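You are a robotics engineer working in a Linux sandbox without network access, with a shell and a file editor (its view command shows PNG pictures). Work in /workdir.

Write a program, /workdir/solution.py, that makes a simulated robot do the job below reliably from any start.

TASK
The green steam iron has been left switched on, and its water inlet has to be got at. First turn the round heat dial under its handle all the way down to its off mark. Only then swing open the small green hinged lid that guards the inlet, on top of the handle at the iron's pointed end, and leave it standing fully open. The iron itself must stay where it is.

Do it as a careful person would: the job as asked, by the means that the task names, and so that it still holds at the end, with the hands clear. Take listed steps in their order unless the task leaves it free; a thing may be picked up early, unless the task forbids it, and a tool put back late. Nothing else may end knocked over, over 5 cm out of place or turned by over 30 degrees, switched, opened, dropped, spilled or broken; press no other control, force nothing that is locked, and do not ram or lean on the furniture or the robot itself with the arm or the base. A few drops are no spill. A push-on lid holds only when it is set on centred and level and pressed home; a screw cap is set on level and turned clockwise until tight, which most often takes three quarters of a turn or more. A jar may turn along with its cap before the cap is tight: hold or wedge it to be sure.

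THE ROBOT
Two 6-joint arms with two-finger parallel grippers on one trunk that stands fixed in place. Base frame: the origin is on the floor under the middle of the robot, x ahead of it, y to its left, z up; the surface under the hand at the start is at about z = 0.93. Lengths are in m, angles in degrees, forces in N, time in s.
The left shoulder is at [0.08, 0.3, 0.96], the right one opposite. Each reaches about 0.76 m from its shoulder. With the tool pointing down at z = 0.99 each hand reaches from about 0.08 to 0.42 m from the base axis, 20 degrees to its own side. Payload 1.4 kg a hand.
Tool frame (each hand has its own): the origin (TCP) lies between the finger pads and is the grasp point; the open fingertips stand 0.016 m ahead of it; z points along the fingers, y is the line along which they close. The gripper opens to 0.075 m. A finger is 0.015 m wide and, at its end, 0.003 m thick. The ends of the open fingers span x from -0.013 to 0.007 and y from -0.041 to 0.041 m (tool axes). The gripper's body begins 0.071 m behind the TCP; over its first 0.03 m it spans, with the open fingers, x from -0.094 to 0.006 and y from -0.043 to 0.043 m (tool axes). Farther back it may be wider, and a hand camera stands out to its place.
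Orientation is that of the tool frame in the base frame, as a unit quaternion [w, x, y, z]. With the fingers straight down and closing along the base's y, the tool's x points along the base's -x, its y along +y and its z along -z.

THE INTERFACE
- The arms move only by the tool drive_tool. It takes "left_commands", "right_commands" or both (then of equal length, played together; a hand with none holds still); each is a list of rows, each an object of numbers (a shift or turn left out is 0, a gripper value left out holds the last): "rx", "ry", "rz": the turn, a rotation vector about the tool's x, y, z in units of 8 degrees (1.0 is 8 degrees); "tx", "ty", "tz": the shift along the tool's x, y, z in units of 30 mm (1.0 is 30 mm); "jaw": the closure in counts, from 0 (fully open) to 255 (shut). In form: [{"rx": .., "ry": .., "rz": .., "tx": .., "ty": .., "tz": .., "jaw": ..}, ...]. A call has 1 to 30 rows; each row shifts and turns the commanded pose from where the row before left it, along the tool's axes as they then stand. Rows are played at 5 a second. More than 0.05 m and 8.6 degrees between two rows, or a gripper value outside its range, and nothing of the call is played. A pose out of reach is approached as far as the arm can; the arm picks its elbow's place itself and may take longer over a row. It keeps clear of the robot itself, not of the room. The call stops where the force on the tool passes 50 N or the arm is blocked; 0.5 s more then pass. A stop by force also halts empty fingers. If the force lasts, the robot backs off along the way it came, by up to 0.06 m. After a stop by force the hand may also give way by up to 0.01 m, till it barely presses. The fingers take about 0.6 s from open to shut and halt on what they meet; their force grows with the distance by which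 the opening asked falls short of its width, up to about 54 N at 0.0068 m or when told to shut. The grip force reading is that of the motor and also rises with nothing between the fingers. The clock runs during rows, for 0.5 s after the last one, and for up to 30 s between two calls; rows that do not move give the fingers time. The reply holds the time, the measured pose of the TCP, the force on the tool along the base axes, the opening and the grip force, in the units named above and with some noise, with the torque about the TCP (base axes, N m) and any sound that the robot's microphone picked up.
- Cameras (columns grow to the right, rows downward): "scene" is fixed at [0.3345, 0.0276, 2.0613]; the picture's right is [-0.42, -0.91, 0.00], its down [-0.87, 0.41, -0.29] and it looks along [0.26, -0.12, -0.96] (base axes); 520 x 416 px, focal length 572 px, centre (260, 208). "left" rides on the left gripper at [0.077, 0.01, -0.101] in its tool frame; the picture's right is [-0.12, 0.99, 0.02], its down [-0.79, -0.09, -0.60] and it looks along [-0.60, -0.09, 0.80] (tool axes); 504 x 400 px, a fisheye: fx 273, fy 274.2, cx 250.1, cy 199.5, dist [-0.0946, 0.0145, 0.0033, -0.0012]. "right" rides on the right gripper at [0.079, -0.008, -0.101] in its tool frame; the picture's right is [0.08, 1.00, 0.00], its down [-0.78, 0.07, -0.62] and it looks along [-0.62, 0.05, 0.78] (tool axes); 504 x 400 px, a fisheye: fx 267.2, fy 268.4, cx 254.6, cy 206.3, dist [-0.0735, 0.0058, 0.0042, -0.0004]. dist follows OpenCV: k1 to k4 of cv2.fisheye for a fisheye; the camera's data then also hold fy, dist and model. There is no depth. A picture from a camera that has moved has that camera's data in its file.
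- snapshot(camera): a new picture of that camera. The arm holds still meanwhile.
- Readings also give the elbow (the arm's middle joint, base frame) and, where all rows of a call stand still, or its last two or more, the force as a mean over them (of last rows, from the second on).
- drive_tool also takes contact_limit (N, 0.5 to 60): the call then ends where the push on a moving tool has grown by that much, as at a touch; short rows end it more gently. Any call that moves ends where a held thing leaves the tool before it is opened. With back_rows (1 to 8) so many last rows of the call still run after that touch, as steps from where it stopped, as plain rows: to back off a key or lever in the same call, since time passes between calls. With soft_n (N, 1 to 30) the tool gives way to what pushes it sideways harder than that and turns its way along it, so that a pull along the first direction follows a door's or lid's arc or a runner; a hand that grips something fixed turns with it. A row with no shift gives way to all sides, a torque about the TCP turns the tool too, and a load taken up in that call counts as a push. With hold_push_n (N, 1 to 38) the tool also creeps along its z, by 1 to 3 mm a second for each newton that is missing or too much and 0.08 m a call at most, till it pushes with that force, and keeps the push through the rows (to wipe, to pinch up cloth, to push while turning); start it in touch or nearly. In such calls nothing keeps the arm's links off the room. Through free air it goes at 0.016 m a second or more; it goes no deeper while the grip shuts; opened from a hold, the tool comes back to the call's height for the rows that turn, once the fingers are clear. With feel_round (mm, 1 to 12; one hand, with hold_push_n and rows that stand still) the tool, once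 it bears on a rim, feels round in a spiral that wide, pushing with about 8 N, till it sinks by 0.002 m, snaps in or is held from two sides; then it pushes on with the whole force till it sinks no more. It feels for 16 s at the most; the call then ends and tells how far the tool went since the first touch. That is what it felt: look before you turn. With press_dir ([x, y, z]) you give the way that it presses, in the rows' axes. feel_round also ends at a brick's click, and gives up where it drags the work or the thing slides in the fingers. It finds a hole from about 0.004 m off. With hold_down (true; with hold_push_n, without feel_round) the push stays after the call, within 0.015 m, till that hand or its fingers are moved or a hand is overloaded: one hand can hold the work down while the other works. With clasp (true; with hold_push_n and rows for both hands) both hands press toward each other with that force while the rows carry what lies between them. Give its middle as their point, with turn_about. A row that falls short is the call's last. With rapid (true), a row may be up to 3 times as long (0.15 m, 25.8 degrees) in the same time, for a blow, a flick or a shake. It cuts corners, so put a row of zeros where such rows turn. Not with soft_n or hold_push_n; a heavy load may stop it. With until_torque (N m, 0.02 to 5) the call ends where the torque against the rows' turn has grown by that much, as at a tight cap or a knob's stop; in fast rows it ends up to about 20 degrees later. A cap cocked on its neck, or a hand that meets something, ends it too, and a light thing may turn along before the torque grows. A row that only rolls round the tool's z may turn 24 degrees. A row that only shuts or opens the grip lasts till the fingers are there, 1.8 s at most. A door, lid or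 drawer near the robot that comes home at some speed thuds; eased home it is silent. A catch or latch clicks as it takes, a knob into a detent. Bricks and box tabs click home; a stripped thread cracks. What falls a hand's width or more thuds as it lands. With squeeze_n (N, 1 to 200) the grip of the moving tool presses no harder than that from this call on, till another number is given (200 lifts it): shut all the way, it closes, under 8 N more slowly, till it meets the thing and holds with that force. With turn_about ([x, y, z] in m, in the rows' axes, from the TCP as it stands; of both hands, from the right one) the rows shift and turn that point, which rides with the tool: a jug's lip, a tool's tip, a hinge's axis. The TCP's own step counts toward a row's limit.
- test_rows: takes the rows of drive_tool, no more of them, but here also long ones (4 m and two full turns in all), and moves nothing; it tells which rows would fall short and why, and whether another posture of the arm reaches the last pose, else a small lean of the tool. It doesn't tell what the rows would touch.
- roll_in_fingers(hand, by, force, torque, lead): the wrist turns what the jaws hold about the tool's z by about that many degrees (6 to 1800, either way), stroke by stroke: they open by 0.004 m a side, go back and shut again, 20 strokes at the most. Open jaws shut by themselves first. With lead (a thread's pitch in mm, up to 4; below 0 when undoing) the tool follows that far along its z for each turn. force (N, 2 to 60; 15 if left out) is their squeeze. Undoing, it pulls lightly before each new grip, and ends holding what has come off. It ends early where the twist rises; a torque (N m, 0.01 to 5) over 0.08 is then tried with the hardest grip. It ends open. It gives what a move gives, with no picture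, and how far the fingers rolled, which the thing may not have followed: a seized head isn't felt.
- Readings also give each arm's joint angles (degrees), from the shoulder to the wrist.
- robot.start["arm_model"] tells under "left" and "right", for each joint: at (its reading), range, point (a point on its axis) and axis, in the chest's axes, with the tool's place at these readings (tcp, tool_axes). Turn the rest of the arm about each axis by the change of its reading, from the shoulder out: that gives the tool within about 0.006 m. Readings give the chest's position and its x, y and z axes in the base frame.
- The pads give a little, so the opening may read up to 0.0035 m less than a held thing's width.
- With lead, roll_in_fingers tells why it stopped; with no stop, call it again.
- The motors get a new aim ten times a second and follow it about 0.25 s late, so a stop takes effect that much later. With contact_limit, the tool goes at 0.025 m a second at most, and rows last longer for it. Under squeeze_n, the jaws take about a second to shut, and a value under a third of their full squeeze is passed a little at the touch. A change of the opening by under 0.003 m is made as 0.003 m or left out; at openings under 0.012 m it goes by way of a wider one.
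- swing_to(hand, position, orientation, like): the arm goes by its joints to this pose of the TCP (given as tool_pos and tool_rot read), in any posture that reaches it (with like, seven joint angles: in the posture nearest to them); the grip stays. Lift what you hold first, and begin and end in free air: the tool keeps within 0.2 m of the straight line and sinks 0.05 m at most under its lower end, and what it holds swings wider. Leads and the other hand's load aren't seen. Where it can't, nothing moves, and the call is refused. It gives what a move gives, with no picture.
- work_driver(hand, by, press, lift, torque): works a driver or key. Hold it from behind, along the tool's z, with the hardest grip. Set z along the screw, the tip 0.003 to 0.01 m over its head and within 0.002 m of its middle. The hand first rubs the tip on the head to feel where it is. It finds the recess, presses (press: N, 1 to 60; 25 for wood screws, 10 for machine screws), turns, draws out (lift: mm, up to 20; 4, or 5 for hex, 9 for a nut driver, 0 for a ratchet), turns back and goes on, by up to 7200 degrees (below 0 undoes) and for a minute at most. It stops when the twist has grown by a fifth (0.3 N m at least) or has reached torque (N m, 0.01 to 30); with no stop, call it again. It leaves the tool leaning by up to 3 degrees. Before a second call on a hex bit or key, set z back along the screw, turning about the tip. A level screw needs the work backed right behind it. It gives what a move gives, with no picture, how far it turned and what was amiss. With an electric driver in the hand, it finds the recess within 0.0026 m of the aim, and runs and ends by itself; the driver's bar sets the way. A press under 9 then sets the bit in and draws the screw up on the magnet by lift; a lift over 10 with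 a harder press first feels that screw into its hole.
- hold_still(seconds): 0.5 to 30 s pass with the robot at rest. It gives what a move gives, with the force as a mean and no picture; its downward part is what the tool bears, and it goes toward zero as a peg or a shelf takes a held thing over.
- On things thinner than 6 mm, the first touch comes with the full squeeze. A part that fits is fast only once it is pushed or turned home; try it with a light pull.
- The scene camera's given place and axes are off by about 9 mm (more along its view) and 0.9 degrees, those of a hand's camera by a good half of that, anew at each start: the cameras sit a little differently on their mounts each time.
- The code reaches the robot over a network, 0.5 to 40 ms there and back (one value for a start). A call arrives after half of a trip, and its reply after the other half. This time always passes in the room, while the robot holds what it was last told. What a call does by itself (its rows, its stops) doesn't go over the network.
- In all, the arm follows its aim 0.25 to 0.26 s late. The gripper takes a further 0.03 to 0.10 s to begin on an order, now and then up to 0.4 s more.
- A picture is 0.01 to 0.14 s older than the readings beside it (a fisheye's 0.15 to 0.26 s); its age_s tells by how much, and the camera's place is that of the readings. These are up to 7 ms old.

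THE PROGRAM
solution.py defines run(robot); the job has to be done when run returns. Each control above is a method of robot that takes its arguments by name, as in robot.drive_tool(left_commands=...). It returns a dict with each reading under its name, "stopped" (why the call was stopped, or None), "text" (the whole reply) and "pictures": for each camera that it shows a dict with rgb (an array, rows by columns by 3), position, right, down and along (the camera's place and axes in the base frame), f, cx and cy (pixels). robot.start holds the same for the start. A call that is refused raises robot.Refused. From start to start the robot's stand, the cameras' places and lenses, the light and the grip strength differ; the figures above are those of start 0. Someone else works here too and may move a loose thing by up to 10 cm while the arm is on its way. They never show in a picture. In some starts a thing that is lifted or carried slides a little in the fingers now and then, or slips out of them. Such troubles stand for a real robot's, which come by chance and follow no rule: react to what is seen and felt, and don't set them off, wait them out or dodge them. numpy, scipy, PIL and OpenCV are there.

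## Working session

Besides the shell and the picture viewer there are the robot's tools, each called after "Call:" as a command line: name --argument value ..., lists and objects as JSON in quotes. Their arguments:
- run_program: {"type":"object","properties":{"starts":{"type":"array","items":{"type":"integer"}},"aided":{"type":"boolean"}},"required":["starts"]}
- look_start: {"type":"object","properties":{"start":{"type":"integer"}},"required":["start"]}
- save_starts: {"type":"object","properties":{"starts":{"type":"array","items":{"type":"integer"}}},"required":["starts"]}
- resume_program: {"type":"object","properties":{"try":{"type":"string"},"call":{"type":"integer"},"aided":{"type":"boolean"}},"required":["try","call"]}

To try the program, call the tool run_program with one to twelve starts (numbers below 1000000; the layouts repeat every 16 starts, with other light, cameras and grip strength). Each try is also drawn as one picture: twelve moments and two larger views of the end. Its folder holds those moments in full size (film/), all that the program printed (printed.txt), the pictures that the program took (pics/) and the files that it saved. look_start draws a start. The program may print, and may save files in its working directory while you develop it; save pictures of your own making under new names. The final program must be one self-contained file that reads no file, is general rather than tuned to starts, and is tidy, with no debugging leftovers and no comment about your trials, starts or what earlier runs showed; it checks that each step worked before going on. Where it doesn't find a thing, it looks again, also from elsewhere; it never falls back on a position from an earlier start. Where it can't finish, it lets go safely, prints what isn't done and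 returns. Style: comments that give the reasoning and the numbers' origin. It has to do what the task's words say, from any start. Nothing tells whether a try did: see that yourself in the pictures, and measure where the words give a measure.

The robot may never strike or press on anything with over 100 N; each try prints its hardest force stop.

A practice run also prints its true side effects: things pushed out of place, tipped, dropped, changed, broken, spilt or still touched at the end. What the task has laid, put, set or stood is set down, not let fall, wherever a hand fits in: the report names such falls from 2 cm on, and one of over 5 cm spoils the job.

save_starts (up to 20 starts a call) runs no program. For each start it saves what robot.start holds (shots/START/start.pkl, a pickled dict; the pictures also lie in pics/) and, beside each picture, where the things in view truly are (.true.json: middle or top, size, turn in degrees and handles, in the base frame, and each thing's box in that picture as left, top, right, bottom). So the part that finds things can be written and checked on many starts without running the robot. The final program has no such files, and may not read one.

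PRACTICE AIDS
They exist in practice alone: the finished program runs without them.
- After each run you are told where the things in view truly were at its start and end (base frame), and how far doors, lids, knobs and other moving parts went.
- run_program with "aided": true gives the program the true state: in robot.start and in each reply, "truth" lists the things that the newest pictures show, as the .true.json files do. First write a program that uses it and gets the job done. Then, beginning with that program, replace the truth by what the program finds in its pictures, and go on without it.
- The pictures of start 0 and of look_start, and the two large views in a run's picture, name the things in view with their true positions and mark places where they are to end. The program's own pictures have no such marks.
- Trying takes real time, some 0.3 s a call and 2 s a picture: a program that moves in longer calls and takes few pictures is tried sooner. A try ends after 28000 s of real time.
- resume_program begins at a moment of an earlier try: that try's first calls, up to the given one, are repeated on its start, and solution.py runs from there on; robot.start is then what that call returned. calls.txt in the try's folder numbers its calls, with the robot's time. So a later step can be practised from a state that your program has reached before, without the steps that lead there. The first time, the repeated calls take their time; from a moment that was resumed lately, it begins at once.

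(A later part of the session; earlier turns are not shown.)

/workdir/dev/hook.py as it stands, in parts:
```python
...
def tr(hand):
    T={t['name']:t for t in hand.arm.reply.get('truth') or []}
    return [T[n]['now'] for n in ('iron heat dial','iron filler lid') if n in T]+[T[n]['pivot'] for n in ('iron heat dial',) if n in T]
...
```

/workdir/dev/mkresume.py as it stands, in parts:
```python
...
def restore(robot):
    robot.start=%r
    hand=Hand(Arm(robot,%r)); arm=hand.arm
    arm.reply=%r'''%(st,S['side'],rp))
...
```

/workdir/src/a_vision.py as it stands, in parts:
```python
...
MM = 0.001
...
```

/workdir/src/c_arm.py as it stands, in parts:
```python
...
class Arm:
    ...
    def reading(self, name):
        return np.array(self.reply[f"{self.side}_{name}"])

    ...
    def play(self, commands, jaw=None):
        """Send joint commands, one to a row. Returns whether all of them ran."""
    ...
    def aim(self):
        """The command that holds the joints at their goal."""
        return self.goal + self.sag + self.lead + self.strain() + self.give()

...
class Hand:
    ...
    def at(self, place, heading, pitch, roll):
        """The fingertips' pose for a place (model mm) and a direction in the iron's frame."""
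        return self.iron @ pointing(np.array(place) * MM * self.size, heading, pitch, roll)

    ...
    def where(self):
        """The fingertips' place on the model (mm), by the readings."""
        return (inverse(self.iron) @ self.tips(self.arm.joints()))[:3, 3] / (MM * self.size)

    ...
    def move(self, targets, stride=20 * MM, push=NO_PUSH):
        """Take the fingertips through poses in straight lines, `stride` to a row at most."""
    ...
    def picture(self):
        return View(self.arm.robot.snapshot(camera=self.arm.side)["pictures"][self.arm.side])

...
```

```bash
cd /workdir && cat dev/tr.sh dev/b.sh dev/strokes.py; dev/tr.sh 017_start10 1,70 170; echo ------; dev/tr.sh 017_start25 1,60 170
```

```text
#!/bin/bash
sed -n "$2p" /workdir/runs/$1/trace.txt | sed -E 's/ 1[345]\.[0-9] \[0\./ [0./; s/\[0\.([0-9]+), (-?)0\.([0-9]+), [0-9.]+\]/\1 \2\3/; s/ +/ /g; s/\[ /[/g' | cut -c1-${3:-150}
#!/bin/bash
# b.sh exp.py [RUN SIGHT]
cd /workdir
if [ -n "$2" ]; then python3 dev/mkresume.py $2 $3 > dev/_restore.py; else echo > dev/_restore.py; fi
cat src/*.py dev/_restore.py $1 dev/hook.py > solution.py
import sys,re,glob
# first stroke summary: force at which dial passes given angles
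for r in sys.argv[1:]:
  for f in sorted(glob.glob('runs/%s*/trace.txt'%r),key=lambda f:int(re.findall(r'start(\d+)',f)[0])):
    rows=[];size=None;n=0;side=''
    for l in open(f):
        m=re.search(r'calib size ([\d.]+)',l)
        if m and not rows: size=m[1]
        if 'posture' in l and not rows: side=l.split("'")[3][0]+l.split(':')[-1].strip(' }\n')
        m=re.match(r'\s+f ([\d.]+) (\d+)/(\d+) off (\d+) \[(.*?)\] F \[(.*?)\] (\S+)',l)
        if m: rows.append((float(m[1]),[float(x) for x in m[5].split()],float(m[7]),int(m[4])))
        elif rows: break
    if not rows: continue
    at=lambda a:next(('%.1f'%r[0] for r in rows if r[2]<a),' - ')
    print(f.split('/')[1].ljust(14),size,side,'f@85/70/50/30/10/1:',*[at(a) for a in (85,70,50,30,10,1)],'end f %.1f'%rows[-1][0],rows[-1][1],rows[-1][2],'z0 %.1f'%rows[0][1][2],'astray',max(r[3] for r in rows))
 scene {'share': 0.886}
 [s1 c8 0.86] [7.6 -160.4 134.1] calib size 0.951 off [-0. 0. 0.1 0.3 0.7 -1.8] iron [734.5 -55.8 904. ] hd -96.0 tilt [-0. -0.] misfit [0.1]
 [s2 c10 0.84] [-40.7 -144.5 98.3] calib size 0.912 off [-0. 0.1 0. -0. 0. -2.6] iron [724. -53.2 910.7] hd -94.9 tilt [-0.1 0. ] misfit [0.7 0.7]
 [s3 c12 0.88] [39.8 -138.6 106.5] calib size 0.912 off [0. 0.1 0.1 0.2 0.2 -2.3] iron [722.8 -55. 910.2] hd -95.2 tilt [-0. -0.] misfit [0.8 0.9 0.5]
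 [s4 c14 0.81] [33.8 -65.4 59.7] calib size 0.901 off [-0. 0. -0.1 0.7 -0. -2.3] iron [717.8 -54.6 911.3] hd -95.0 tilt [-0.1 -0.1] misfit [0.9 1.3 0.7 1.5]
 posture {'side': 'right', 'posture': (95, 23, 90)}
 [s5 c16 0.83] [33.6 -68.8 54. ] step [1.4 -0.2 0.1] -0.2
 read {'angle': 88.5, 'score': 0.294, 'truth': [90.0, 15.0]}
 [s6 c19 0.78] [1.2 -26.9 22. ] step [-0.7 -0.2 -0.5] -0.1
 f 0.0 2/60 off 1 [-0.5 -27.3 8.2] F [3.7 -5.1 4.5] 90.0 718 -054 slid [-0.4 0.1 0.7] 0.81
 f 0.8 2/60 off 0 [-0.6 -27.1 8.1] F [2.6 -4.7 5.1] 90.0 718 -054 slid [-1.1 0.1 0.9] 0.78
 f 1.8 3/60 off 1 [-1.4 -27. 8.1] F [4.9 -5.4 4.6] 89.9 718 -054 slid [-1.5 -0.3 1. ] 0.79
 f 2.5 4/60 off 0 [-3. -27. 8.1] F [5.5 -5.7 5. ] 89.9 718 -054 slid [-1.3 -0.3 1.1] 0.80
 f 3.2 6/60 off 1 [-4.6 -27.1 8.1] F [6.7 -5.3 5. ] 89.9 718 -054 slid [-1.3 -0.2 1.1] 0.80
 f 3.8 6/60 off 1 [-4.7 -27.1 8.1] F [7.4 -8. 5.9] 89.8 718 -054 slid [-1.5 -0. 0.8] 0.81
 f 4.8 6/60 off 1 [-5.2 -27.1 8.2] F [10.8 -12. 6.1] 89.3 718 -054 slid [-1.2 0.1 0.5] 0.82
 f 5.8 6/60 off 1 [-5.1 -26.9 8.2] F [9.3 -6.9 7.2] 89.2 718 -054 slid [-1.4 -0.1 0.6] 0.81
 f 6.8 6/60 off 1 [-5.2 -26.9 8.2] F [8.5 -7.7 7.6] 88.9 718 -054 slid [-1.7 0. 0.7] 0.81
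 f 7.8 6/60 off 1 [-5.4 -26.9 8.2] F [10.2 -7.7 6.2] 88.6 718 -054 slid [-1.7 -0.1 1.3] 0.79
 f 8.8 7/60 off 1 [-5.4 -26.9 8.1] F [8.1 -3.6 7. ] 88.5 718 -054 slid [-1.8 -0.1 1.7] 0.80
 f 9.5 7/60 off 1 [-5.4 -26.8 8.1] F [13.6 -11.1 7.1] 88.4 718 -054 slid [-2.1 -0.1 1.2] 0.81
 f 10.5 9/60 off 0 [-7.7 -25.7 8.1] F [11.5 -7.4 8.2] 82.9 718 -054 slid [-1.9 -0.3 1.5] 0.81
 f 11.0 23/60 off 49 [-54.2 -50.5 -5.3] F [4.2 -4.4 5.6] 69.3 717 -049 slid [-8.7 -1.6 1.1] 0.75
 [s21 c54 0.86] [32.4 -68.6 60.3] step [4.2 -0.1 -0.7] -1.6
 read {'angle': 67.5, 'score': 0.296, 'truth': [69.3, 14.8]}
 [s22 c57 0.81] [-8.1 -25.5 20.2] step [-1.2 -0.2 -0.2] -0.2
 f 0.0 0/50 off 1 [-9. -25.4 8.3] F [4.9 -5.8 5.6] 69.3 718 -048 slid [-0.9 1.1 0.7] 0.80
 f 1.0 1/50 off 1 [-9.1 -25.4 8.3] F [4.9 -6. 5.4] 69.3 719 -047 slid [-2.1 2.3 0.7] 0.81
 f 1.8 1/50 off 0 [-9.2 -25.3 8.2] F [5.2 -5. 5.1] 69.3 721 -046 slid [-3.5 3.9 0.8] 0.82
 f 2.8 2/50 off 1 [-10.2 -25.3 8.2] F [5.8 -5.7 4.8] 69.2 722 -045 slid [-4.9 5.1 0.9] 0.83
 f 3.5 3/50 off 1 [-11.7 -25.1 8.2] F [5.3 -6.3 4.4] 69.2 724 -043 slid [-6.9 6.4 1. ] 0.81
 f 4.2 5/50 off 2 [-14.1 -24.7 8.2] F [6.2 -5. 4.4] 69.2 726 -041 slid [-9.3 7.7 1. ] 0.84
 f 4.8 7/50 off 2 [-16.3 -24.2 8.2] F [9.8 -9.6 4.6] 69.2 728 -039 slid [-11.4 9.6 0.9] 0.86
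 f 5.2 7/50 off 3 [-16.6 -24.6 8.3] F [5.6 -5.8 3.8] 69.1 731 -036 slid [-14.2 13. 0.8] 0.85
 f 6.2 8/50 off 4 [-17.5 -25. 8.4] F [6.8 -6.1 2.6] 69.1 736 -033 slid [-17.7 16.9 0.8] 0.83
 f 7.0 8/50 off 4 [-18.1 -25.3 8.4] F [5.7 -7.4 3.4] 69.0 741 -029 slid [-21.3 21.7 1. ] 0.83
 f 8.0 10/50 off 4 [-19.9 -23.9 8.6] F [6. -6.2 4.2] 68.9 747 -026 slid [-24.5 26.4 1. ] 0.61
 f 8.5 17/50 off 4 [-24.9 -17.7 8.8] F [6.7 -8.6 4.5] 68.9 753 -024 slid [-24.5 26.4 1. ] 0.50
 f 7.8 23/50 off 1 [-25.4 -11. 8.4] F [4.2 -8.3 4.9] 68.8 759 -023 slid [-24.5 26.4 1. ] 0.46
 f 7.2 31/50 off 4 [-23.3 -2.3 8.4] F [3.8 -8.8 3.3] 68.8 765 -025 slid [-24.5 26.4 1. ] 0.43
 f 3.6 37/50 off 3 [-24. 3.2 8.7] F [5.4 -7.8 4.6] 68.8 77 -025 slid [-24.5 26.4 1. ] 0.41
 f 3.1 42/50 off 2 [-24. 7.5 8.4] F [4.1 -8.5 4.3] 68.7 773 -025 slid [-24.5 26.4 1. ] 0.26
 f 2.9 46/50 off 1 [-23.2 11.6 8.5] F [-0.3 -5.8 4.8] 68.7 776 -026 slid [-24.5 26.4 1. ] 0.24
 f 2.9 49/50 off 1 [-22.2 14. 8.5] F [3.2 -7.4 4.5] 68.7 778 -026 slid [-24.5 26.4 1. ] 0.27
 [s41 c100 0.44] [46.1 -89.4 51.8] TROUBLE {'why': "the iron isn't where it was seen before"}
 scene {'share': 0.91}
 [s42 c105 0.84] [25.9 -206.5 145.8] calib size 0.951 off [-0. 0. 0. 0.3 0.6 -2. ] iron [798.6 -28.5 906. ] hd -106.7 tilt [-0. -0.] misfit [0.1]
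 [s43 c107 0.88] [-1.8 -192. 99.7] calib size 0.907 off [-0. -0. -0. 0.2 0.4 -2.5] iron [783.6 -28. 913.9] hd -106.1 tilt [-0. -0.1] misfit [0.4 0.7]
 [s44 c109 0.86] [41.7 -139.1 105.9] calib size 0.907 off [0. 0. 0.1 0.3 0.6 -2.2] iron [783.2 -29.4 912.5] hd -106.4 tilt [-0. -0.] misfit [0.4 0.9 0.6]
 [s45 c111 0.83] [33.3 -66.7 64.8] calib size 0.895 off [-0. -0.1 0. 0.6 0.2 -2.3] iron [777.2 -27.9 912.9] hd -106.1 tilt [-0. -0.1] misfit [0.8 1.3 0.7 1.9]
 [s46 c120 0.82] [-21.4 -208. 128.3] calib size 0.951 off [-0. 0.1 0.2 1.3 0.7 -2.3] iron [794.3 -34.9 915.6] hd -106.0 tilt [0.1 0. ] misfit [0.3]
 [s47 c122 0.81] [39.2 -182. 99.8] calib size 0.907 off [-0. 0.3 0.3 1.1 -0.4 -3.5] iron [778.4 -35.9 919.2] hd -107.8 tilt [0.1 0.1] misfit [1.3 1.2]
 [s48 c124 0.78] [-40.3 -135.6 113.2] calib size 0.902 off [0. 0.2 0.4 1.9 0.3 -2.6] iron [774.5 -29. 916.6] hd -106.8 tilt [0.1 -0. ] misfit [1. 2.4 2.2]
 [s49 c126 0.77] [33.3 -63.5 61.6] calib size 0.890 off [0. 0.1 0.1 3.2 0.3 -1.9] iron [766.1 -25.4 915.5] hd -106.4 tilt [0.4 -0.1] misfit [2.2 3. 2. 2.6]
 TROUBLE {'why': 'neither arm reaches it'}
 scene {'share': 0.908}
 [s50 c131 0.83] [23.7 -205.2 150.1] calib size 0.951 off [-0. 0. 0. 0.3 0.6 -2. ] iron [798. -28.7 905.5] hd -106.8 tilt [-0. -0.] misfit [0.1]
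 [s51 c133 0.90] [-3.3 -191.9 96.6] calib size 0.908 off [-0. 0.1 0. 0. 0.4 -2.5] iron [784.6 -27.8 913.4] hd -106.1 tilt [-0. -0.] misfit [0.5 0.6]
 [s52 c135 0.86] [41.4 -136.7 109.4] calib size 0.909 off [0. 0.1 0.1 0.1 0.6 -2.2] iron [784.4 -29.8 912.3] hd -106.5 tilt [-0. 0.] misfit [0.6 0.8 0.6]
 [s53 c137 0.82] [32.1 -67.3 66.3] calib size 0.894 off [-0. -0.1 0.1 0.6 0.3 -2.3] iron [777.4 -28.5 913.1] hd -106.1 tilt [0. -0.] misfit [1. 1.4 0.8 2. ]
 [s54 c141 0.80] [-15.2 -194.3 141. ] calib size 0.952 off [-0. 0.1 0.2 1.5 0.7 -2.4] iron [792.6 -34.8 913.9] hd -106.4 tilt [0.1 0.1] misfit [0.3]
 [s55 c143 0.80] [38.6 -183.4 97.7] calib size 0.903 off [-0. 0.1 0.2 1.8 0.3 -3. ] iron [775.1 -29.6 919.1] hd -107.1 tilt [0.1 -0. ] misfit [1. 1.1]
 [s56 c145 0.78] [-41.8 -138.1 115.1] calib size 0.902 off [0. 0.1 0.2 2.2 0.7 -2.4] iron [773.8 -26.5 917.1] hd -106.4 tilt [0.1 -0.1] misfit [0.7 1.7 1.5]
 [s57 c147 0.74] [31.7 -63.2 59.8] calib size 0.890 off [-0. 0.2 0.1 3. 0.6 -1.5] iron [766.4 -24.7 915.2] hd -105.8 tilt [0.6 -0.1] misfit [1.7 2.5 2.1 3.1]
 TROUBLE {'why': 'neither arm reaches it'}
------
 scene {'share': 0.901}
 [s1 c8 0.78] [-12.2 -190.9 115.1] calib size 0.951 off [0. -0.3 -0.5 -3.1 -0.1 1.3] iron [757.7 39.3 881.2] hd -93.4 tilt [0.1 -0.1] misfit [0.4]
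 [s2 c10 0.77] [-19.4 -178.4 95.8] calib size 0.901 off [-0. -0.3 -0.6 -3. -0.8 0.5] iron [741.6 41.4 889. ] hd -92.4 tilt [0.1 -0.1] misfit [0.8 0.7]
 [s3 c12 0.80] [41.9 -140.4 106.1] calib size 0.894 off [-0. -0.3 -0.5 -3.4 -1.6 -0.1] iron [740.2 46.5 889.6] hd -91.5 tilt [0. -0.1] misfit [0.7 0.8 0.6]
 [s4 c14 0.69] [34.2 -66.6 63.6] calib size 0.884 off [-0. -0.3 -0.7 -3.1 -2.1 -0.4] iron [735.6 48.1 891. ] hd -90.7 tilt [0. -0.] misfit [1.1 1.1 0.5 1.9]
 [s5 c23 0.79] [-13.9 -192.5 107.3] calib size 0.950 off [-0. -0.2 -0.3 -2.1 -0.1 0.8] iron [756.9 24.7 881.7] hd -93.2 tilt [-0. -0.1] misfit [0.4]
 [s6 c25 0.74] [37.8 -153.4 98.9] calib size 0.888 off [-0. -0.3 -0.3 -2.2 -0. 0.7] iron [737.1 29.9 890. ] hd -93.1 tilt [-0. -0.1] misfit [0.5 0.6]
 [s7 c27 0.77] [-38.5 -136.6 104.9] calib size 0.895 off [0. -0.3 -0.2 -1.8 0.8 1.7] iron [738. 34.9 888.5] hd -91.5 tilt [-0. -0.2] misfit [1.4 1.3 1.5]
 [s8 c29 0.67] [32.9 -63.1 61.8] calib size 0.887 off [-0. -0.2 -0.6 -1.1 -0.1 1.9] iron [732.2 31.2 886.7] hd -92.1 tilt [0.3 -0.2] misfit [2.3 2.4 1.2 2.9]
 posture {'side': 'left', 'posture': (86, 23, 90)}
 [s9 c31 0.66] [33.9 -69. 63.1] step [-0.1 -0.5 0.5] 0.2
 read {'angle': 90.0, 'score': 0.275, 'truth': [90.0, 15.0]}
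 [s10 c34 0.73] [2.9 -29.3 9.1] step [0.1 0.7 1.4] 0.3
 f 0.0 0/60 off 2 [3.2 -28.1 8.9] F [5.2 3.5 1.6] 90.0 722 035 slid [0.2 0.6 0.5] 0.73
 f 1.0 0/60 off 2 [3.2 -28.1 8.8] F [1. -2.2 2.9] 90.0 722 035 slid [0. 0.7 1. ] 0.71
 f 2.0 0/60 off 2 [3.1 -28. 8.9] F [4.3 0.4 2.6] 89.9 722 035 slid [0.2 0.7 0.9] 0.74
 f 3.0 0/60 off 2 [2.3 -28. 8.9] F [2.3 -0.9 4.2] 89.4 722 035 slid [0.2 0.8 0.6] 0.70
 f 4.0 2/60 off 1 [0.3 -27.8 8.9] F [7.1 2.9 3.9] 89.0 722 035 slid [0.3 0.7 0.6] 0.72
 f 4.5 7/60 off 1 [-4.8 -27.2 9. ] F [7. 1. 3.3] 87.5 722 035 slid [0.1 0.9 0.6] 0.70
 f 4.2 25/60 off 6 [-24.6 -21. 8.9] F [4.7 2.1 2.9] 52.1 722 035 slid [0.9 0.9 0.8] 0.68
 f 2.1 31/60 off 3 [-26.4 -14.8 8.8] F [-1.4 -5.9 4.6] 41.9 722 035 slid [1. 0.2 -0. ] 0.66
 f 1.6 32/60 off 3 [-26.5 -12.7 8.9] F [-3.8 -9. 5.4] 39.1 722 035 slid [0.9 0.5 0.1] 0.67
 f 2.4 34/60 off 2 [-27.1 -10.3 8.8] F [-2.7 -8.2 4.6] 33.7 722 035 slid [0.8 0.6 0.2] 0.66
 f 2.9 38/60 off 2 [-27.8 -6.6 8.7] F [-4.1 -12.9 5.2] 26.5 722 035 slid [0.6 0.6 -0.1] 0.64
 f 2.9 43/60 off 1 [-27.6 -1.4 8.7] F [-3.5 -9.6 3.9] 14.4 722 035 slid [1. 0.4 0.3] 0.64
 f 2.6 48/60 off 1 [-26.2 3.5 8.5] F [-3.2 -8.3 3.7] 0.1 722 035 slid [0.8 0.1 0.5] 0.67
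 f 2.4 48/60 off 1 [-25.8 3.7 8.8] F [-4.1 -14.6 6.3] -0.0 722 035 slid [0.8 0.5 0.3] 0.64
 f 3.4 48/60 off 1 [-25.8 3.7 8.8] F [-0.1 -7.3 7.3] -0.0 722 035 slid [0.5 0.5 0.2] 0.65
 [s26 c71 0.71] [33.7 -69.5 57.7] step [-0.1 -0.8 -0.5] 0.3
 read {'angle': 123.0, 'score': 0.161, 'truth': [0.0, 14.8]}
 [s27 c73 0.75] [45.6 -109.1 87.6] step [-0.9 -0.3 -0.5] -0.1
 read {'angle': 0.0, 'score': 0.288, 'truth': [0.0, 14.8]}
 posture {'side': 'left', 'posture': (62, 9, 90)}
 [s28 c75 0.73] [118.9 -66. 58.5] step [1.1 -1.2 0.4] 0.5
 read {'angle': 15.5, 'score': 0.669, 'truth': [0.0, 14.8]}
 [s29 c78 0.66] [147.8 -5. 36.9] step [-0.1 -1. 0.9] 0.3
 [141.8 -3.4 32.2] F [2.8 4.1 -0.6] 0.0 722 035
 [141.6 -3.4 27.2] F [-2.8 -5.2 1.8] 0.0 722 035
 f 0.0 0/45 off 8 [136.3 -5.5 28.9] F [4.3 4.7 -1.6] 0.0 722 035 slid [-0.6 0.3 0.9] 0.56
 f 0.5 0/45 off 5 [134.8 -4.5 30.7] F [-0.7 -0. -1.1] 0.0 722 035 slid [-0.5 0.7 0.2] 0.58
 f 1.0 2/45 off 3 [133.5 -3. 35.3] F [-0. 1.1 -0.6] 0.0 19.7 722 035 slid [-0.5 0.7 0.2] 0.49
 f 1.2 7/45 off 4 [134. -2.4 43.4] F [2.7 3.3 -2.1] 0.0 32.3 722 035 slid [-0.9 0.4 0.7] 0.58
 f 1.1 12/45 off 1 [128.1 -2. 48. ] F [1.6 2.9 -2.6] 0.0 44.2 722 035 slid [0.3 0.7 -0.1] 0.55
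 f 1.0 15/45 off 1 [127.4 -2.2 51.4] F [5.8 7.2 -2.7] 0.0 47.9 722 035 slid [0.3 0.7 -0.1] 0.53
 f 1.1 17/45 off 1 [126.4 -2.3 53.1] F [2.5 4.1 -2.8] 0.0 52.4 722 035 slid [0.3 0.7 -0.1] 0.54
 f 1.4 19/45 off 1 [125.7 -2.2 55.4] F [2.6 2.3 -2.8] 0.0 58.1 722 035 slid [0.3 0.7 -0.1] 0.52
 f 1.6 21/45 off 3 [124.6 -1.2 56.3] F [1.1 0.1 -3.2] 0.0 61.7 722 035 slid [0.3 0.7 -0.1] 0.54
 f 1.9 30/45 off 4 [121.1 -0. 64.6] F [4.2 6.5 -2.2] 0.0 82.8 722 035 slid [0.3 0.7 -0.1] 0.51
 f 0.9 32/45 off 4 [118.8 -1. 65.3] F [4.7 5.8 -1.8] 0.0 85.0 722 035 slid [0.3 0.7 -0.1] 0.45
 f 1.2 32/45 off 5 [118.4 -1.1 65.3] F [6.3 7.3 -3.3] 0.0 85.0 722 035 slid [0.3 0.7 -0.1] 0.47
 f 1.7 32/45 off 5 [118. -1.2 64.9] F [6.5 7.7 -3.4] 0.0 85.0 722 035 slid [0.3 0.7 -0.1] 0.49
 [s43 c111 0.68] [117.2 -62.4 47.2] step [1.4 0.7 -0.2] -0.4
 read {'angle': 86.0, 'score': 0.715, 'truth': [0.0, 85.0]}
```

```bash
cd /workdir && ls runs/017_start10 | head -30; cat dev/load.py; cat > /tmp/a.py <<'E'
import pickle,numpy as np
L=pickle.load(open('/workdir/runs/017_start10/log.pkl','rb'))['log']
n=0
for e in L:
    if e[0] in('drive_tool','snapshot'):
        n+=1
        if 44<=n<=100 and e[2].get('truth') and e[0]=='snapshot':
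            T={t['name']:t for t in e[2]['truth']}
            k=[k for k in T if 'iron' in k and 'dial' not in k and 'lid' not in k]
            if n<46: print(T.keys(), T[k[0]])
            print(n,e[2]['t'],[ (a,b) for a,b in T[k[0]].items() if a in('middle','turn','top','tilt')],e[2]['right_tool_pos'])
E
python /tmp/a.py
```

```text
calls.txt
film
film.png
fit01.jpg
fit02.jpg
fit03.jpg
fit04.jpg
fit05.jpg
fit06.jpg
fit07.jpg
fit08.jpg
fit09.jpg
fit10.jpg
fit11.jpg
fit12.jpg
fit13.jpg
fit14.jpg
fit15.jpg
fit16.jpg
fit17.jpg
fit18.jpg
fit19.jpg
fit20.jpg
fit21.jpg
fit22.jpg
fit23.jpg
fit24.jpg
fit25.jpg
fit26.jpg
fit27.jpg
import pickle,sys,glob,json,time,numpy as np
exec(''.join(open(f).read() for f in sorted(glob.glob('/workdir/src/*.py'))))
np.set_printoptions(suppress=True,precision=2,linewidth=200)
def note(*a,**k): pass
def survey7():
    D=pickle.load(open('/workdir/runs/004_start7/log.pkl','rb'))
    S=[l for l in D['log'] if l['kind']=='snap' and l['cam']!='scene'][3:]
    _,P=pickle.load(open('/workdir/dev/shape.pkl','rb')); out=[]
    for l,(R,t) in zip(S,P):
        T=np.eye(4); T[:3,:3]=R; T[:3,3]=t; v=View(l['rep']['pictures']['right']); v.rgb=l['rep']['pictures']['right']['rgb']; out.append((v,T))
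    return out
def bgr(v): return (cv2.cvtColor(v.lab,cv2.COLOR_Lab2BGR).clip(0,1)**0.75*255).astype(np.uint8)
def zoom(v,T,centre,half_mm,n=500):
    c=apply(T,np.array(centre)*MM); p=v.pixels(c); h=half_mm*MM/np.linalg.norm(c)*v.focal[0]; k=n/2/h
    up=unit(v.pixels(apply(T,(np.array(centre)+[0,1,3])*MM))-p); A=np.array([[-up[1],up[0]],[-up[0],-up[1]]])*k
    M=np.c_[A,n/2-A@p]
    return cv2.warpAffine(bgr(v),M,(n,n),flags=cv2.INTER_CUBIC),lambda px:np.int32(np.round(px@A.T+M[:,2]))
def tile(ims,nc,name='m0.png'):
    ims=list(ims)
    while len(ims)%nc: ims.append(ims[0]*0)
    cv2.imwrite(name,np.vstack([np.hstack(ims[i:i+nc]) for i in range(0,len(ims),nc)]))
def truths(s):
    T={}
    for f in glob.glob('/workdir/shots/%d/pics/*.true.json'%s):
        J=json.load(open(f))
        for t in (J if isinstance(J,list) else J['things']): T[t['name']]=t
    return T
def true_iron(T):
    d=np.array(T['iron heat dial']['pivot']); l=np.array(T['iron filler lid']['pivot']); a=T['iron filler lid']['axis']
    return pose(d,(0,0,np.arctan2(a[0],-a[1]))),np.linalg.norm(l-d)/0.1033
def sights(r):
    L=pickle.load(open('/workdir/runs/%s/log.pkl'%r,'rb')); width=0
    for a,k,o in L['log']:
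        if a=='snapshot': pic=o
        if a=='sight':
            v=View(pic['pictures'][o['side']]); hide_gripper(v,inverse(o['mount']),0)
            T={t['name']:t for t in pic.get('truth') or []}
            yield k,v,o,[T[n]['now'] if n in T else np.nan for n in ('iron heat dial','iron filler lid')]
dict_keys(['iron heat dial', 'iron filler lid', 'steam iron', 'iron steam button', 'iron spray button', 'measuring jug', 'mobile phone', 'iron cord', 'flap pocket', 'batik panel', 'lining piece']) {'name': 'steam iron', 'centre': [0.716, -0.07, 0.912], 'size': [0.285, 0.129, 0.12], 'yaw': -96.0, 'tilt': 0, 'foot_top_z': [0.852, 0.972]}Traceback (most recent call last):
  File "/tmp/a.py", line 11, in <module>
    print(n,e[2]['t'],[ (a,b) for a,b in T[k[0]].items() if a in('middle','turn','top','tilt')],e[2]['right_tool_pos'])
            ~~~~^^^^^
KeyError: 't'
```

```bash
cd /workdir && cat > /tmp/a.py <<'E'
import pickle,numpy as np
L=pickle.load(open('/workdir/runs/017_start10/log.pkl','rb'))['log']
n=0
for e in L:
    if e[0] in('drive_tool','snapshot'):
        n+=1
        if e[0]=='drive_tool': d=e[2]
        if 44<=n<=102 and e[2].get('truth') and e[0]=='snapshot':
            T={t['name']:t for t in e[2]['truth']}
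            I=T['steam iron']
            print(n,d['t'],I['centre'],I['yaw'],I['tilt'],I['foot_top_z'],d['right_tool_pos'],d['right_wrist_force'],T['iron heat dial']['now'] if 'iron heat dial' in T else '')
E
python /tmp/a.py; sed -n 44,66p runs/017_start10/calls.txt | cut -c1-150
```

```text
45 47.7 [0.716, -0.07, 0.912] -96.0 0 [0.852, 0.972] [0.6808, -0.0411, 0.9251] [-12.3, -12.6, 7.0] 88.4
47 49.1 [0.716, -0.07, 0.912] -96.0 0 [0.852, 0.972] [0.6815, -0.0389, 0.9251] [-8.4, -10.8, 8.1] 82.9
49 50.5 [0.715, -0.065, 0.912] -97.0 0 [0.852, 0.972] [0.6621, 0.0096, 0.9131] [-4.8, -3.8, 5.5] 69.3
54 61.2 [0.715, -0.065, 0.912] -97.0 0 [0.852, 0.972] [0.641, -0.0736, 0.9739] [3.6, 2.6, -1.9] 69.3
57 65.8 [0.715, -0.065, 0.912] -97.0 0 [0.852, 0.972] [0.6827, -0.0378, 0.938] [-6.8, -3.4, -0.1] 69.3
61 70.9 [0.716, -0.064, 0.912] -97.0 0 [0.852, 0.972] [0.6833, -0.0358, 0.9246] [-6.4, -4.2, 5.5] 69.3
63 72.3 [0.717, -0.063, 0.912] -97.0 0 [0.852, 0.972] [0.6847, -0.0341, 0.9248] [-6.6, -4.2, 5.3] 69.3
65 74.0 [0.718, -0.062, 0.912] -98.0 0 [0.852, 0.972] [0.6867, -0.0325, 0.925] [-5.7, -4.5, 5.0] 69.3
67 75.6 [0.72, -0.061, 0.912] -98.0 0 [0.852, 0.972] [0.6882, -0.0299, 0.9253] [-6.5, -5.0, 4.7] 69.2
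69 77.2 [0.721, -0.059, 0.912] -98.0 0 [0.852, 0.972] [0.6901, -0.0265, 0.9255] [-7.0, -4.4, 4.3] 69.2
71 78.8 [0.723, -0.057, 0.912] -99.0 0 [0.852, 0.972] [0.6926, -0.0219, 0.9258] [-5.9, -5.4, 4.3] 69.2
73 80.6 [0.725, -0.054, 0.912] -100.0 0 [0.852, 0.972] [0.6957, -0.0181, 0.9258] [-11.1, -8.2, 4.5] 69.2
75 82.4 [0.728, -0.052, 0.912] -101.0 0 [0.852, 0.972] [0.6996, -0.0149, 0.9259] [-6.8, -4.5, 3.7] 69.1
77 84.2 [0.732, -0.049, 0.912] -102.0 0 [0.852, 0.972] [0.7041, -0.0105, 0.9262] [-7.4, -5.5, 2.5] 69.1
79 86.3 [0.737, -0.045, 0.912] -103.0 0 [0.852, 0.972] [0.7099, -0.0064, 0.9264] [-8.5, -3.9, 3.3] 69.0
81 88.3 [0.743, -0.042, 0.912] -105.0 0 [0.852, 0.972] [0.7165, -0.0021, 0.9262] [-7.4, -4.4, 4.1] 68.9
83 90.3 [0.749, -0.039, 0.912] -106.0 0 [0.852, 0.972] [0.7243, -0.0018, 0.9263] [-9.9, -4.6, 4.4] 68.9
85 92.3 [0.754, -0.039, 0.912] -107.0 0 [0.852, 0.972] [0.7309, -0.0043, 0.926] [-9.1, -2.2, 4.8] 68.8
87 94.1 [0.761, -0.04, 0.912] -107.0 0 [0.852, 0.972] [0.7384, -0.0086, 0.9262] [-9.5, -1.7, 3.2] 68.8
89 96.1 [0.765, -0.04, 0.912] -107.0 0 [0.852, 0.972] [0.7429, -0.0078, 0.9261] [-8.9, -3.5, 4.5] 68.8
91 98.0 [0.769, -0.04, 0.912] -107.0 0 [0.852, 0.972] [0.7469, -0.0097, 0.9258] [-9.3, -2.1, 4.2] 68.7
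93 99.8 [0.772, -0.041, 0.912] -107.0 0 [0.852, 0.972] [0.7504, -0.0115, 0.9258] [-5.6, 1.6, 4.8] 68.7
95 101.4 [0.773, -0.042, 0.912] -106.0 0 [0.852, 0.972] [0.7523, -0.013, 0.9257] [-8.0, -1.4, 4.4] 68.7
100 109.9 [0.775, -0.042, 0.912] -106.0 0 [0.852, 0.972] [0.6669, -0.0461, 0.9715] [4.3, 3.2, -1.6] 68.7
44 47.7 s drive_tool
45 47.7 s snapshot
46 49.1 s drive_tool
47 49.1 s snapshot
48 50.5 s drive_tool
49 50.5 s snapshot
50 55.3 s drive_tool
51 56.9 s drive_tool
52 59.8 s drive_tool
53 61.2 s drive_tool
54 61.2 s snapshot
55 63.9 s drive_tool
56 65.8 s drive_tool
57 65.8 s snapshot
58 67.8 s drive_tool
59 69.6 s drive_tool
60 70.9 s drive_tool
61 71.0 s snapshot
62 72.3 s drive_tool
63 72.4 s snapshot
64 74.0 s drive_tool
65 74.0 s snapshot
66 75.6 s drive_tool
```

View /workdir/runs/017_start10/film.png

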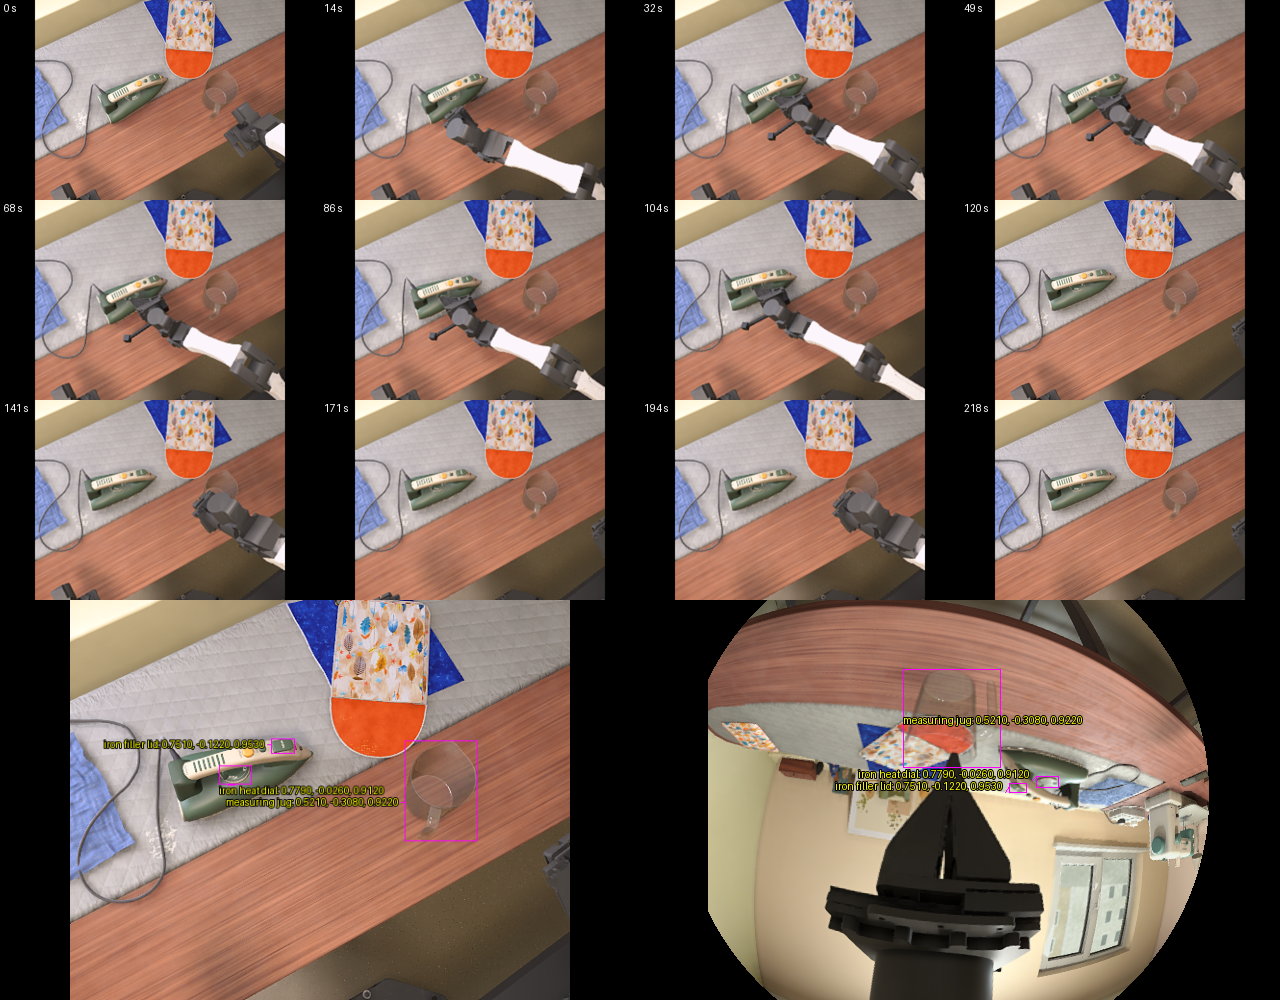

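```bash
cd /workdir && ls runs | tail -22 | tr '\n' ' '; cat > dev/slide.py <<'E'
import pickle,numpy as np,sys
np.set_printoptions(suppress=True,precision=1,linewidth=200)
L=pickle.load(open('/workdir/runs/%s/log.pkl'%sys.argv[1],'rb'))['log']
a,b,side=int(sys.argv[2]),int(sys.argv[3]),sys.argv[4]
n=0
for e in L:
    if e[0] in('drive_tool','snapshot','hold_still'):
        n+=1; d=e[2]
        if a<=n<=b and d.get('truth') and e[0]!='snapshot':
            T={t['name']:t for t in d['truth']}
            if 'steam iron' not in T: continue
            I=T['steam iron']
            print(n,d['t'],np.array(I['centre'])*1000,I['yaw'],I['tilt'],np.array(d[side+'_tool_pos'])*1000,d[side+'_wrist_force'],T['iron heat dial']['now'] if 'iron heat dial' in T else '')
E
for r in runs/*start25; do echo $r; grep -c . $r/trace.txt; done; dev/tr.sh 016_start25 1,75 120
```

```text
011_start6 011_start7 011_start8 012_start10 012_start11 012_start12 012_start13 012_start14 012_start15 012_start16 012_start7 012_start9 013_start10 014_start10 015_start10 015_start25 015_start26 015_start42 015_start9 016_start25 017_start10 017_start25 runs/015_start25
102
runs/016_start25
1
runs/017_start25
53
 [s1 c12 0.79] [-39.2 -142.5 85. ] [s2 c14 0.78] [-34.3 -147.6 86.5] [s3 c16 0.76] [-35.9 -146.1 99.3] [s4 c18 0.76] [-2
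```

```bash
cd /workdir && dev/tr.sh 015_start25 9,80 110
```

```text
 [s6 c18 0.76] [42.9 -106.3 87.5] step [-0.2 -1.9 2.2] 0.0
 read {'angle': 87.0, 'score': 0.166, 'truth': [90.0, 15.0]}
 [s7 c20 0.70] [26.9 -63.4 40.1] step [-0.2 2.2 -4. ] 0.2
 read {'angle': 96.0, 'score': 0.256, 'truth': [90.0, 15.0]}
 [s8 c23 0.68] [9. -27.3 21.8] step [-1.9 2.4 -2.1] -0.1
 f 0.0 0/66 off 14 [9.1 -30.3 -5. ] F [5.8 -10.6 8.2] 89.9 723 035
 [s9 c31 0.70] [32.5 -66. 53.5] step [2.2 -1.9 3.3] -0.1
 read {'angle': 93.0, 'score': 0.235, 'truth': [89.9, 14.9]}
 [s10 c34 0.64] [8.3 -30. 24. ] step [-2.4 2.1 -3.2] -0.1
 f 0.0 1/65 off 4 [5.5 -27.1 3.4] F [4.4 -5.5 9. ] 89.8 723 035
 f 0.8 1/65 off 4 [5.2 -27.3 4. ] F [2.4 -3.3 8.7] 89.5 723 035
 f 1.8 2/65 off 4 [4.2 -27.4 3.8] F [5.1 -3.2 10.4] 87.5 723 035
 f 2.5 8/65 off 13 [-2.4 -31.9 -4. ] F [5. -6. 9.9] 86.2 723 036
 [s11 c45 0.73] [32.2 -66.9 53.2] step [2.6 -2.5 3.2] 0.1
 read {'angle': 90.0, 'score': 0.236, 'truth': [86.2, 14.9]}
 [s12 c48 0.68] [7.3 -29.9 25.8] step [-2.6 2.7 -3. ] 0.1
 f 0.0 0/63 off 5 [5.3 -26.7 3.2] F [5.2 -5.4 8.4] 86.2 723 036
 f 1.0 0/63 off 4 [5. -27.2 3.8] F [4.1 -6.1 8.5] 85.7 723 036
 f 2.0 0/63 off 4 [4.4 -27.2 4.1] F [4.5 -3. 10.5] 84.9 723 036
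 f 3.0 4/63 off 13 [1.1 -31.9 -4.6] F [6.3 -6.4 10.7] 83.2 723 036
 [s13 c59 0.73] [32. -65.4 54.9] step [2.3 -2.3 3. ] -0.1
 read {'angle': 90.0, 'score': 0.225, 'truth': [83.2, 14.9]}
 [s14 c62 0.65] [8. -29.7 23.6] step [-2.4 2.3 -3. ] 0.0
 f 0.0 0/63 off 14 [7.6 -29.7 -5.2] F [6.3 -10.5 8.9] 83.3 723 036
 [s15 c70 0.74] [31.9 -67. 54.9] step [2.4 -2. 3.2] -0.2
 read {'angle': 90.0, 'score': 0.228, 'truth': [83.3, 14.8]}
 [s16 c73 0.66] [7.6 -29.4 24.9] step [-2.5 2.6 -3.1] 0.1
 f 0.0 0/63 off 14 [6.8 -30.4 -5.3] F [4. -8. 8.8] 83.3 724 036
 [s17 c81 0.72] [32. -66.1 54.3] step [2.4 -2.2 2.8] 0.0
 read {'angle': 90.0, 'score': 0.203, 'truth': [83.4, 14.8]}
 [s18 c83 0.79] [46.4 -103.9 88.8] step [-0.2 -2.5 3.1] -0.0
 read {'angle': 81.0, 'score': 0.25, 'truth': [83.4, 14.8]}
 TROUBLE {'why': 'it still stands 81 degrees from off'}
 scene {'share': 0.882}
 [s19 c88 0.78] [5.1 -205.5 105.5] calib size 0.951 off [0. -0.3 -0.5 -3.2 -0.1 1.3] iron [761.4 39.7 882.1] h
 [s20 c90 0.76] [-22.8 -164. 99. ] calib size 0.859 off [-0. -0.3 -0.5 -3.2 -1.4 0. ] iron [730.1 43.6 894.4] 
 [s21 c92 0.81] [40.2 -142.6 106.9] calib size 0.852 off [-0. -0.2 -0.4 -3.7 -2. -0.4] iron [728.4 47.6 893.8]
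 [s22 c94 0.69] [37.4 -73.5 64.3] calib size 0.872 off [-0. 0.1 -0.3 -4. -2.4 -0.5] iron [734.2 50.8 888.6] hd
 [s23 c103 0.76] [-12.5 -188.8 101.9] calib size 0.951 off [-0. -0.2 -0.3 -2. -0.1 0.8] iron [757.5 24.7 881.1
 [s24 c105 0.75] [42.8 -144.1 101.5] calib size 0.874 off [-0. -0.3 -0.2 -2.4 0.2 0.9] iron [734.2 32. 891.7] 
 [s25 c107 0.79] [-38.4 -141.1 103.1] calib size 0.898 off [0. -0.3 0.2 -2.4 1. 2.1] iron [740.8 36.2 886.7] h
 [s26 c109 0.68] [32.7 -62.7 61.3] calib size 0.887 off [-0. -0.3 -0.3 -1.4 -0.2 2. ] iron [733.5 31.4 887.1] 
 posture {'side': 'left', 'posture': (86, 23, 90)}
 [s27 c111 0.66] [34.6 -68.6 62.7] step [0.4 -0.5 0.2] 0.2
 read {'angle': 82.5, 'score': 0.281, 'truth': [83.4, 14.8]}
 [s28 c114 0.69] [2.5 -28.1 8.9] step [-0.9 0.9 1.7] 0.2
 f 0.0 0/60 off 3 [1.4 -26.8 10.4] F [3.1 3.7 6.2] 83.5 724 036
 f 1.0 0/60 off 2 [1.2 -27. 10.3] F [2.2 -0.7 6.7] 83.4 724 036
 f 2.0 0/60 off 3 [0.9 -26.9 10.6] F [4.4 2.8 6.9] 83.3 724 036
 f 3.0 1/60 off 2 [0.3 -27.1 10.2] F [4.7 1.9 9.2] 83.2 724 036
 f 3.8 1/60 off 3 [0.7 -26.9 10.3] F [5.3 1.2 9.2] 83.1 724 036
 f 4.8 1/60 off 3 [0.3 -26.9 10.7] F [6.6 1.5 10.2] 82.2 724 036
 f 5.8 5/60 off 3 [-4.1 -25.9 10.9] F [6.1 -0.4 11.4] 73.2 724 036
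 f 5.8 24/60 off 6 [-24.4 -21.3 11.2] F [6.5 3.3 11. ] 21.6 724 036
 f 2.9 32/60 off 6 [-29.7 -13.7 10.3] F [-2.4 -6.6 10.1] -0.0 724 036
 f 1.4 33/60 off 3 [-27.4 -11.1 10. ] F [-4.9 -10.8 9.7] -0.0 724 036
 f 2.2 35/60 off 4 [-28.8 -9.6 10.5] F [-1.5 -7.4 10.9] -0.0 724 036
 f 2.7 36/60 off 5 [-30.1 -8.7 10.5] F [-4. -11.3 10.6] -0.0 724 036
 f 3.4 36/60 off 4 [-28. -8. 10.6] F [-3.9 -11.7 12.4] -0.0 725 035
 f 4.4 36/60 off 3 [-27.1 -8.4 10.8] F [-2.1 -12. 14.8] -0.0 725 035
 f 5.4 36/60 off 3 [-27.4 -7.4 10. ] F [-0.8 -11.2 13.6] -0.0 726 035
 f 6.4 39/60 off 2 [-27.7 -4.7 10. ] F [0. -11. 14.6] -0.0 728 035
 f 6.7 42/60 off 2 [-27.4 -1.3 10.1] F [-2.1 -11.6 14.1] -0.0 732 035
 f 6.9 44/60 off 2 [-27.2 0.3 10.2] F [-2.2 -12.6 15.3] -0.0 733 035
 f 7.4 48/60 off 3 [-26.1 4.2 10.3] F [-2.1 -11.5 15.8] -0.0 736 034
 f 7.4 53/60 off 3 [-24.8 8.5 10.4] F [-3. -10.5 15.8] -0.0 74 033
 f 7.2 58/60 off 3 [-22.5 13.8 10.4] F [-3.4 -10. 15.6] -0.0 744 031
 f 6.9 59/60 off 3 [-21.8 13.6 10.8] F [-5.5 -11.5 15.9] -0.0 744 031
 [s29 c143 0.46] [30.2 -85. 52.6] TROUBLE {'why': "the iron isn't where it was seen before"}
 scene {'share': 0.873}
 [s30 c148 0.77] [-1.7 -189.9 92.3] calib size 0.951 off [0. -0.3 -0.5 -3. -0.2 1.5] iron [775.5 27.3 883.3] h
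 [s31 c150 0.79] [-12.4 -179.3 95.1] calib size 1.014 off [-0. -0.2 -0.2 -3.9 -1. -0.1] iron [798.7 37.3 878.4
```

```bash
cd /workdir && cat dev/mkresume.py; cat > dev/e_creep.py <<'E'
def run(robot):
    hand,out=restore(robot)
    posture=(95,23,90)
    def show(tag):
        d=hand.arm.reply
        T={t['name']:t for t in d.get('truth') or []}
        I=T.get('steam iron',{})
        print(tag,d.get('t'),I.get('centre'),I.get('yaw'),tr(hand),hand.where(),hand.arm.reading('wrist_force')@hand.iron[:3,:3])
    hand.picture()
    p=np.array([-8.6,-25.6,7.8])
    hand.move([hand.at(p-(0,0,2),*posture)],3*MM); show('down')
    hand.move([hand.at(p,*posture)],3*MM,np.array([0,0,-4.])); show('press')
    for k in range(2):
        hand.arm.play([hand.arm.aim()]*15); show('hold')
    q=p+(-3.7,1.5,0)
    for f in (0,2,4):
        hand.move([hand.at(q,*posture)],3*MM,np.array([-.9*f,.43*f,-4.])); show('f%d'%f)
        for k in range(3):
            hand.arm.play([hand.arm.aim()]*15); show('hold')
E
dev/b.sh dev/e_creep.py runs/017_start10 22
```

```text
# mkresume.py RUN SIGHT -> prints code that rebuilds the Hand as it was at that sighting
import sys,pickle,numpy as np
L=pickle.load(open(sys.argv[1]+'/log.pkl','rb')); n=0; last=None
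for name,k,out in L['log']:
    if name=='sight':
        if k==int(sys.argv[2]): S=out; break
    else:
        n+=1
        if name!='snapshot': last=out
st={k:v for k,v in L['start'].items() if k not in('pictures','truth','text')}
rp={k:v for k,v in last.items() if k not in('pictures','text')}
sys.stderr.write('resume at call %d\n'%n)
print('''
def restore(robot):
    robot.start=%r
    hand=Hand(Arm(robot,%r)); arm=hand.arm
    arm.reply=%r'''%(st,S['side'],rp))
for k in ('size','mount','iron','offsets'): print('    hand.%s=np.array(%r)'%(k,np.array(S[k]).tolist()))
for k in ('goal','lead','command'): print('    arm.%s=np.array(%r)'%(k,np.array(S[k]).tolist()))
print('''    sh=apply(inverse(hand.iron),arm.pivots[0]); robot.n=%d
    return hand,np.degrees(np.arctan2(-sh[1],-sh[0]))
'''%n)resume at call 57
```

Call:
resume_program --try "017_start10" --call 57 --aided true

```text
start 10: the program ran to its end; ended at 112 s after 17 calls; force stops 0; side effects: iron dial is still touched; picture: runs/018_start10/film.png
truly, at the start (base frame, m): iron heat dial middle [0.718, -0.054, 0.912], turned to 90.0 degrees (shut 0.0, open 270.0); iron filler lid middle [0.708, -0.153, 0.953], turned to 15.0 degrees (shut 0.0, open 85.0); measuring jug middle [0.521, -0.308, 0.922], turned 132.0 degrees; mobile phone middle [0.61, 0.605, 0.856], turned -104.0 degrees
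truly, at the end (base frame, m): iron heat dial middle [0.718, -0.047, 0.912], turned to 69.1 degrees (shut 0.0, open 270.0); iron filler lid middle [0.706, -0.146, 0.953], turned to 14.7 degrees (shut 0.0, open 85.0); steam iron middle [0.716, -0.063, 0.912], turned -97.0 degrees; iron steam button middle [0.714, -0.083, 0.97], slid to -0.0 (shut 0.0, open 0.004); iron spray button middle [0.71, -0.109, 0.964], slid to -0.0 (shut 0.0, open 0.004); measuring jug middle [0.521, -0.308, 0.922], turned 132.0 degrees; iron cord middle [0.916, 0.246, 0.867]; mobile phone middle [0.61, 0.605, 0.856], turned -104.0 degrees; flap pocket middle [0.832, -0.418, 0.857], its own corners [[0.75, -0.245, 0.853], [0.646, -0.374, 0.853], [0.877, -0.577, 0.855], [0.997, -0.427, 0.857]], 100% lying open; lining piece middle [0.918, 0.318, 0.853], its own corners [[0.777, 0.439, 0.853], [0.774, 0.211, 0.852], [1.05, 0.206, 0.856], [1.054, 0.429, 0.853]], 96% lying open; batik panel middle [0.879, -0.429, 0.853], its own corners [[0.739, -0.279, 0.853], [0.696, -0.538, 0.853], [1.025, -0.577, 0.853], [1.063, -0.325, 0.853]], 100% lying open
truly, parts that move: iron heat dial turns from 0 (shut) to 270 (open) degrees: 90 at the start, 69.1 to 90 on the way, 69.1 at the end; iron filler lid turns from 0 (shut) to 85 (open) degrees: 15 at the start, 14.7 to 15 on the way, 14.7 at the end; iron steam button slides from 0 (shut) to 4 (open) mm: -0 at the start, -0 to -0 on the way, -0 at the end; iron spray button slides from 0 (shut) to 4 (open) mm: -0 at the start, -0 to -0 on the way, -0 at the end
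down 67.7 [0.715, -0.065, 0.912] -97.0 [69.3, 14.8, [0.717, -0.049, 0.91]] [ -9.9 -25.9   7.7] [ 0.7 -1.1  2. ]
press 69.5 [0.715, -0.065, 0.912] -97.0 [69.3, 14.8, [0.717, -0.049, 0.91]] [ -9.7 -25.    9.7] [ 0.2 -1.1  2.8]
hold 73.0 [0.715, -0.065, 0.912] -97.0 [69.4, 14.8, [0.717, -0.049, 0.91]] [ -9.7 -25.    9.7] [ 1.6 -1.   3.4]
hold 76.5 [0.715, -0.065, 0.912] -97.0 [69.4, 14.8, [0.717, -0.049, 0.91]] [ -9.7 -25.    9.7] [ 0.5 -1.3  3.1]
f0 77.9 [0.715, -0.064, 0.912] -97.0 [69.4, 14.8, [0.717, -0.048, 0.91]] [-10.8 -24.2   9. ] [ 3.8 -5.1  5.7]
hold 81.4 [0.715, -0.064, 0.912] -97.0 [69.3, 14.8, [0.717, -0.048, 0.91]] [-10.7 -24.2   9. ] [ 4.3 -5.3  6.5]
hold 85.0 [0.715, -0.064, 0.912] -97.0 [69.3, 14.8, [0.717, -0.048, 0.91]] [-10.7 -24.2   9. ] [ 4.5 -4.7  6. ]
hold 88.5 [0.715, -0.064, 0.912] -97.0 [69.3, 14.8, [0.717, -0.048, 0.91]] [-10.7 -24.2   9. ] [ 3.7 -5.4  5.4]
f2 89.9 [0.716, -0.064, 0.912] -97.0 [69.3, 14.8, [0.718, -0.048, 0.91]] [-11.7 -24.6   8.8] [ 5.1 -4.9  6.1]
hold 93.4 [0.716, -0.064, 0.912] -97.0 [69.3, 14.7, [0.718, -0.048, 0.91]] [-11.7 -24.6   8.8] [ 4.8 -5.8  5.1]
hold 97.0 [0.716, -0.064, 0.912] -97.0 [69.3, 14.7, [0.718, -0.048, 0.91]] [-11.7 -24.6   8.8] [ 5.  -4.2  5.3]
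hold 100.5 [0.716, -0.064, 0.912] -97.0 [69.2, 14.7, [0.718, -0.048, 0.91]] [-11.7 -24.6   8.8] [ 4.6 -5.   5.7]
f4 101.8 [0.716, -0.063, 0.912] -97.0 [69.2, 14.7, [0.718, -0.047, 0.91]] [-13.8 -24.3   9. ] [ 4.1 -5.1  4.5]
hold 105.4 [0.716, -0.063, 0.912] -97.0 [69.2, 14.7, [0.718, -0.047, 0.91]] [-13.8 -24.3   9. ] [ 5.3 -4.7  4.6]
hold 108.9 [0.716, -0.063, 0.912] -97.0 [69.1, 14.7, [0.718, -0.047, 0.91]] [-13.8 -24.3   9. ] [ 5.2 -4.4  5.3]
hold 112.5 [0.716, -0.063, 0.912] -97.0 [69.1, 14.7, [0.718, -0.047, 0.91]] [-13.9 -24.3   9. ] [ 4.8 -3.4  4.4]
```

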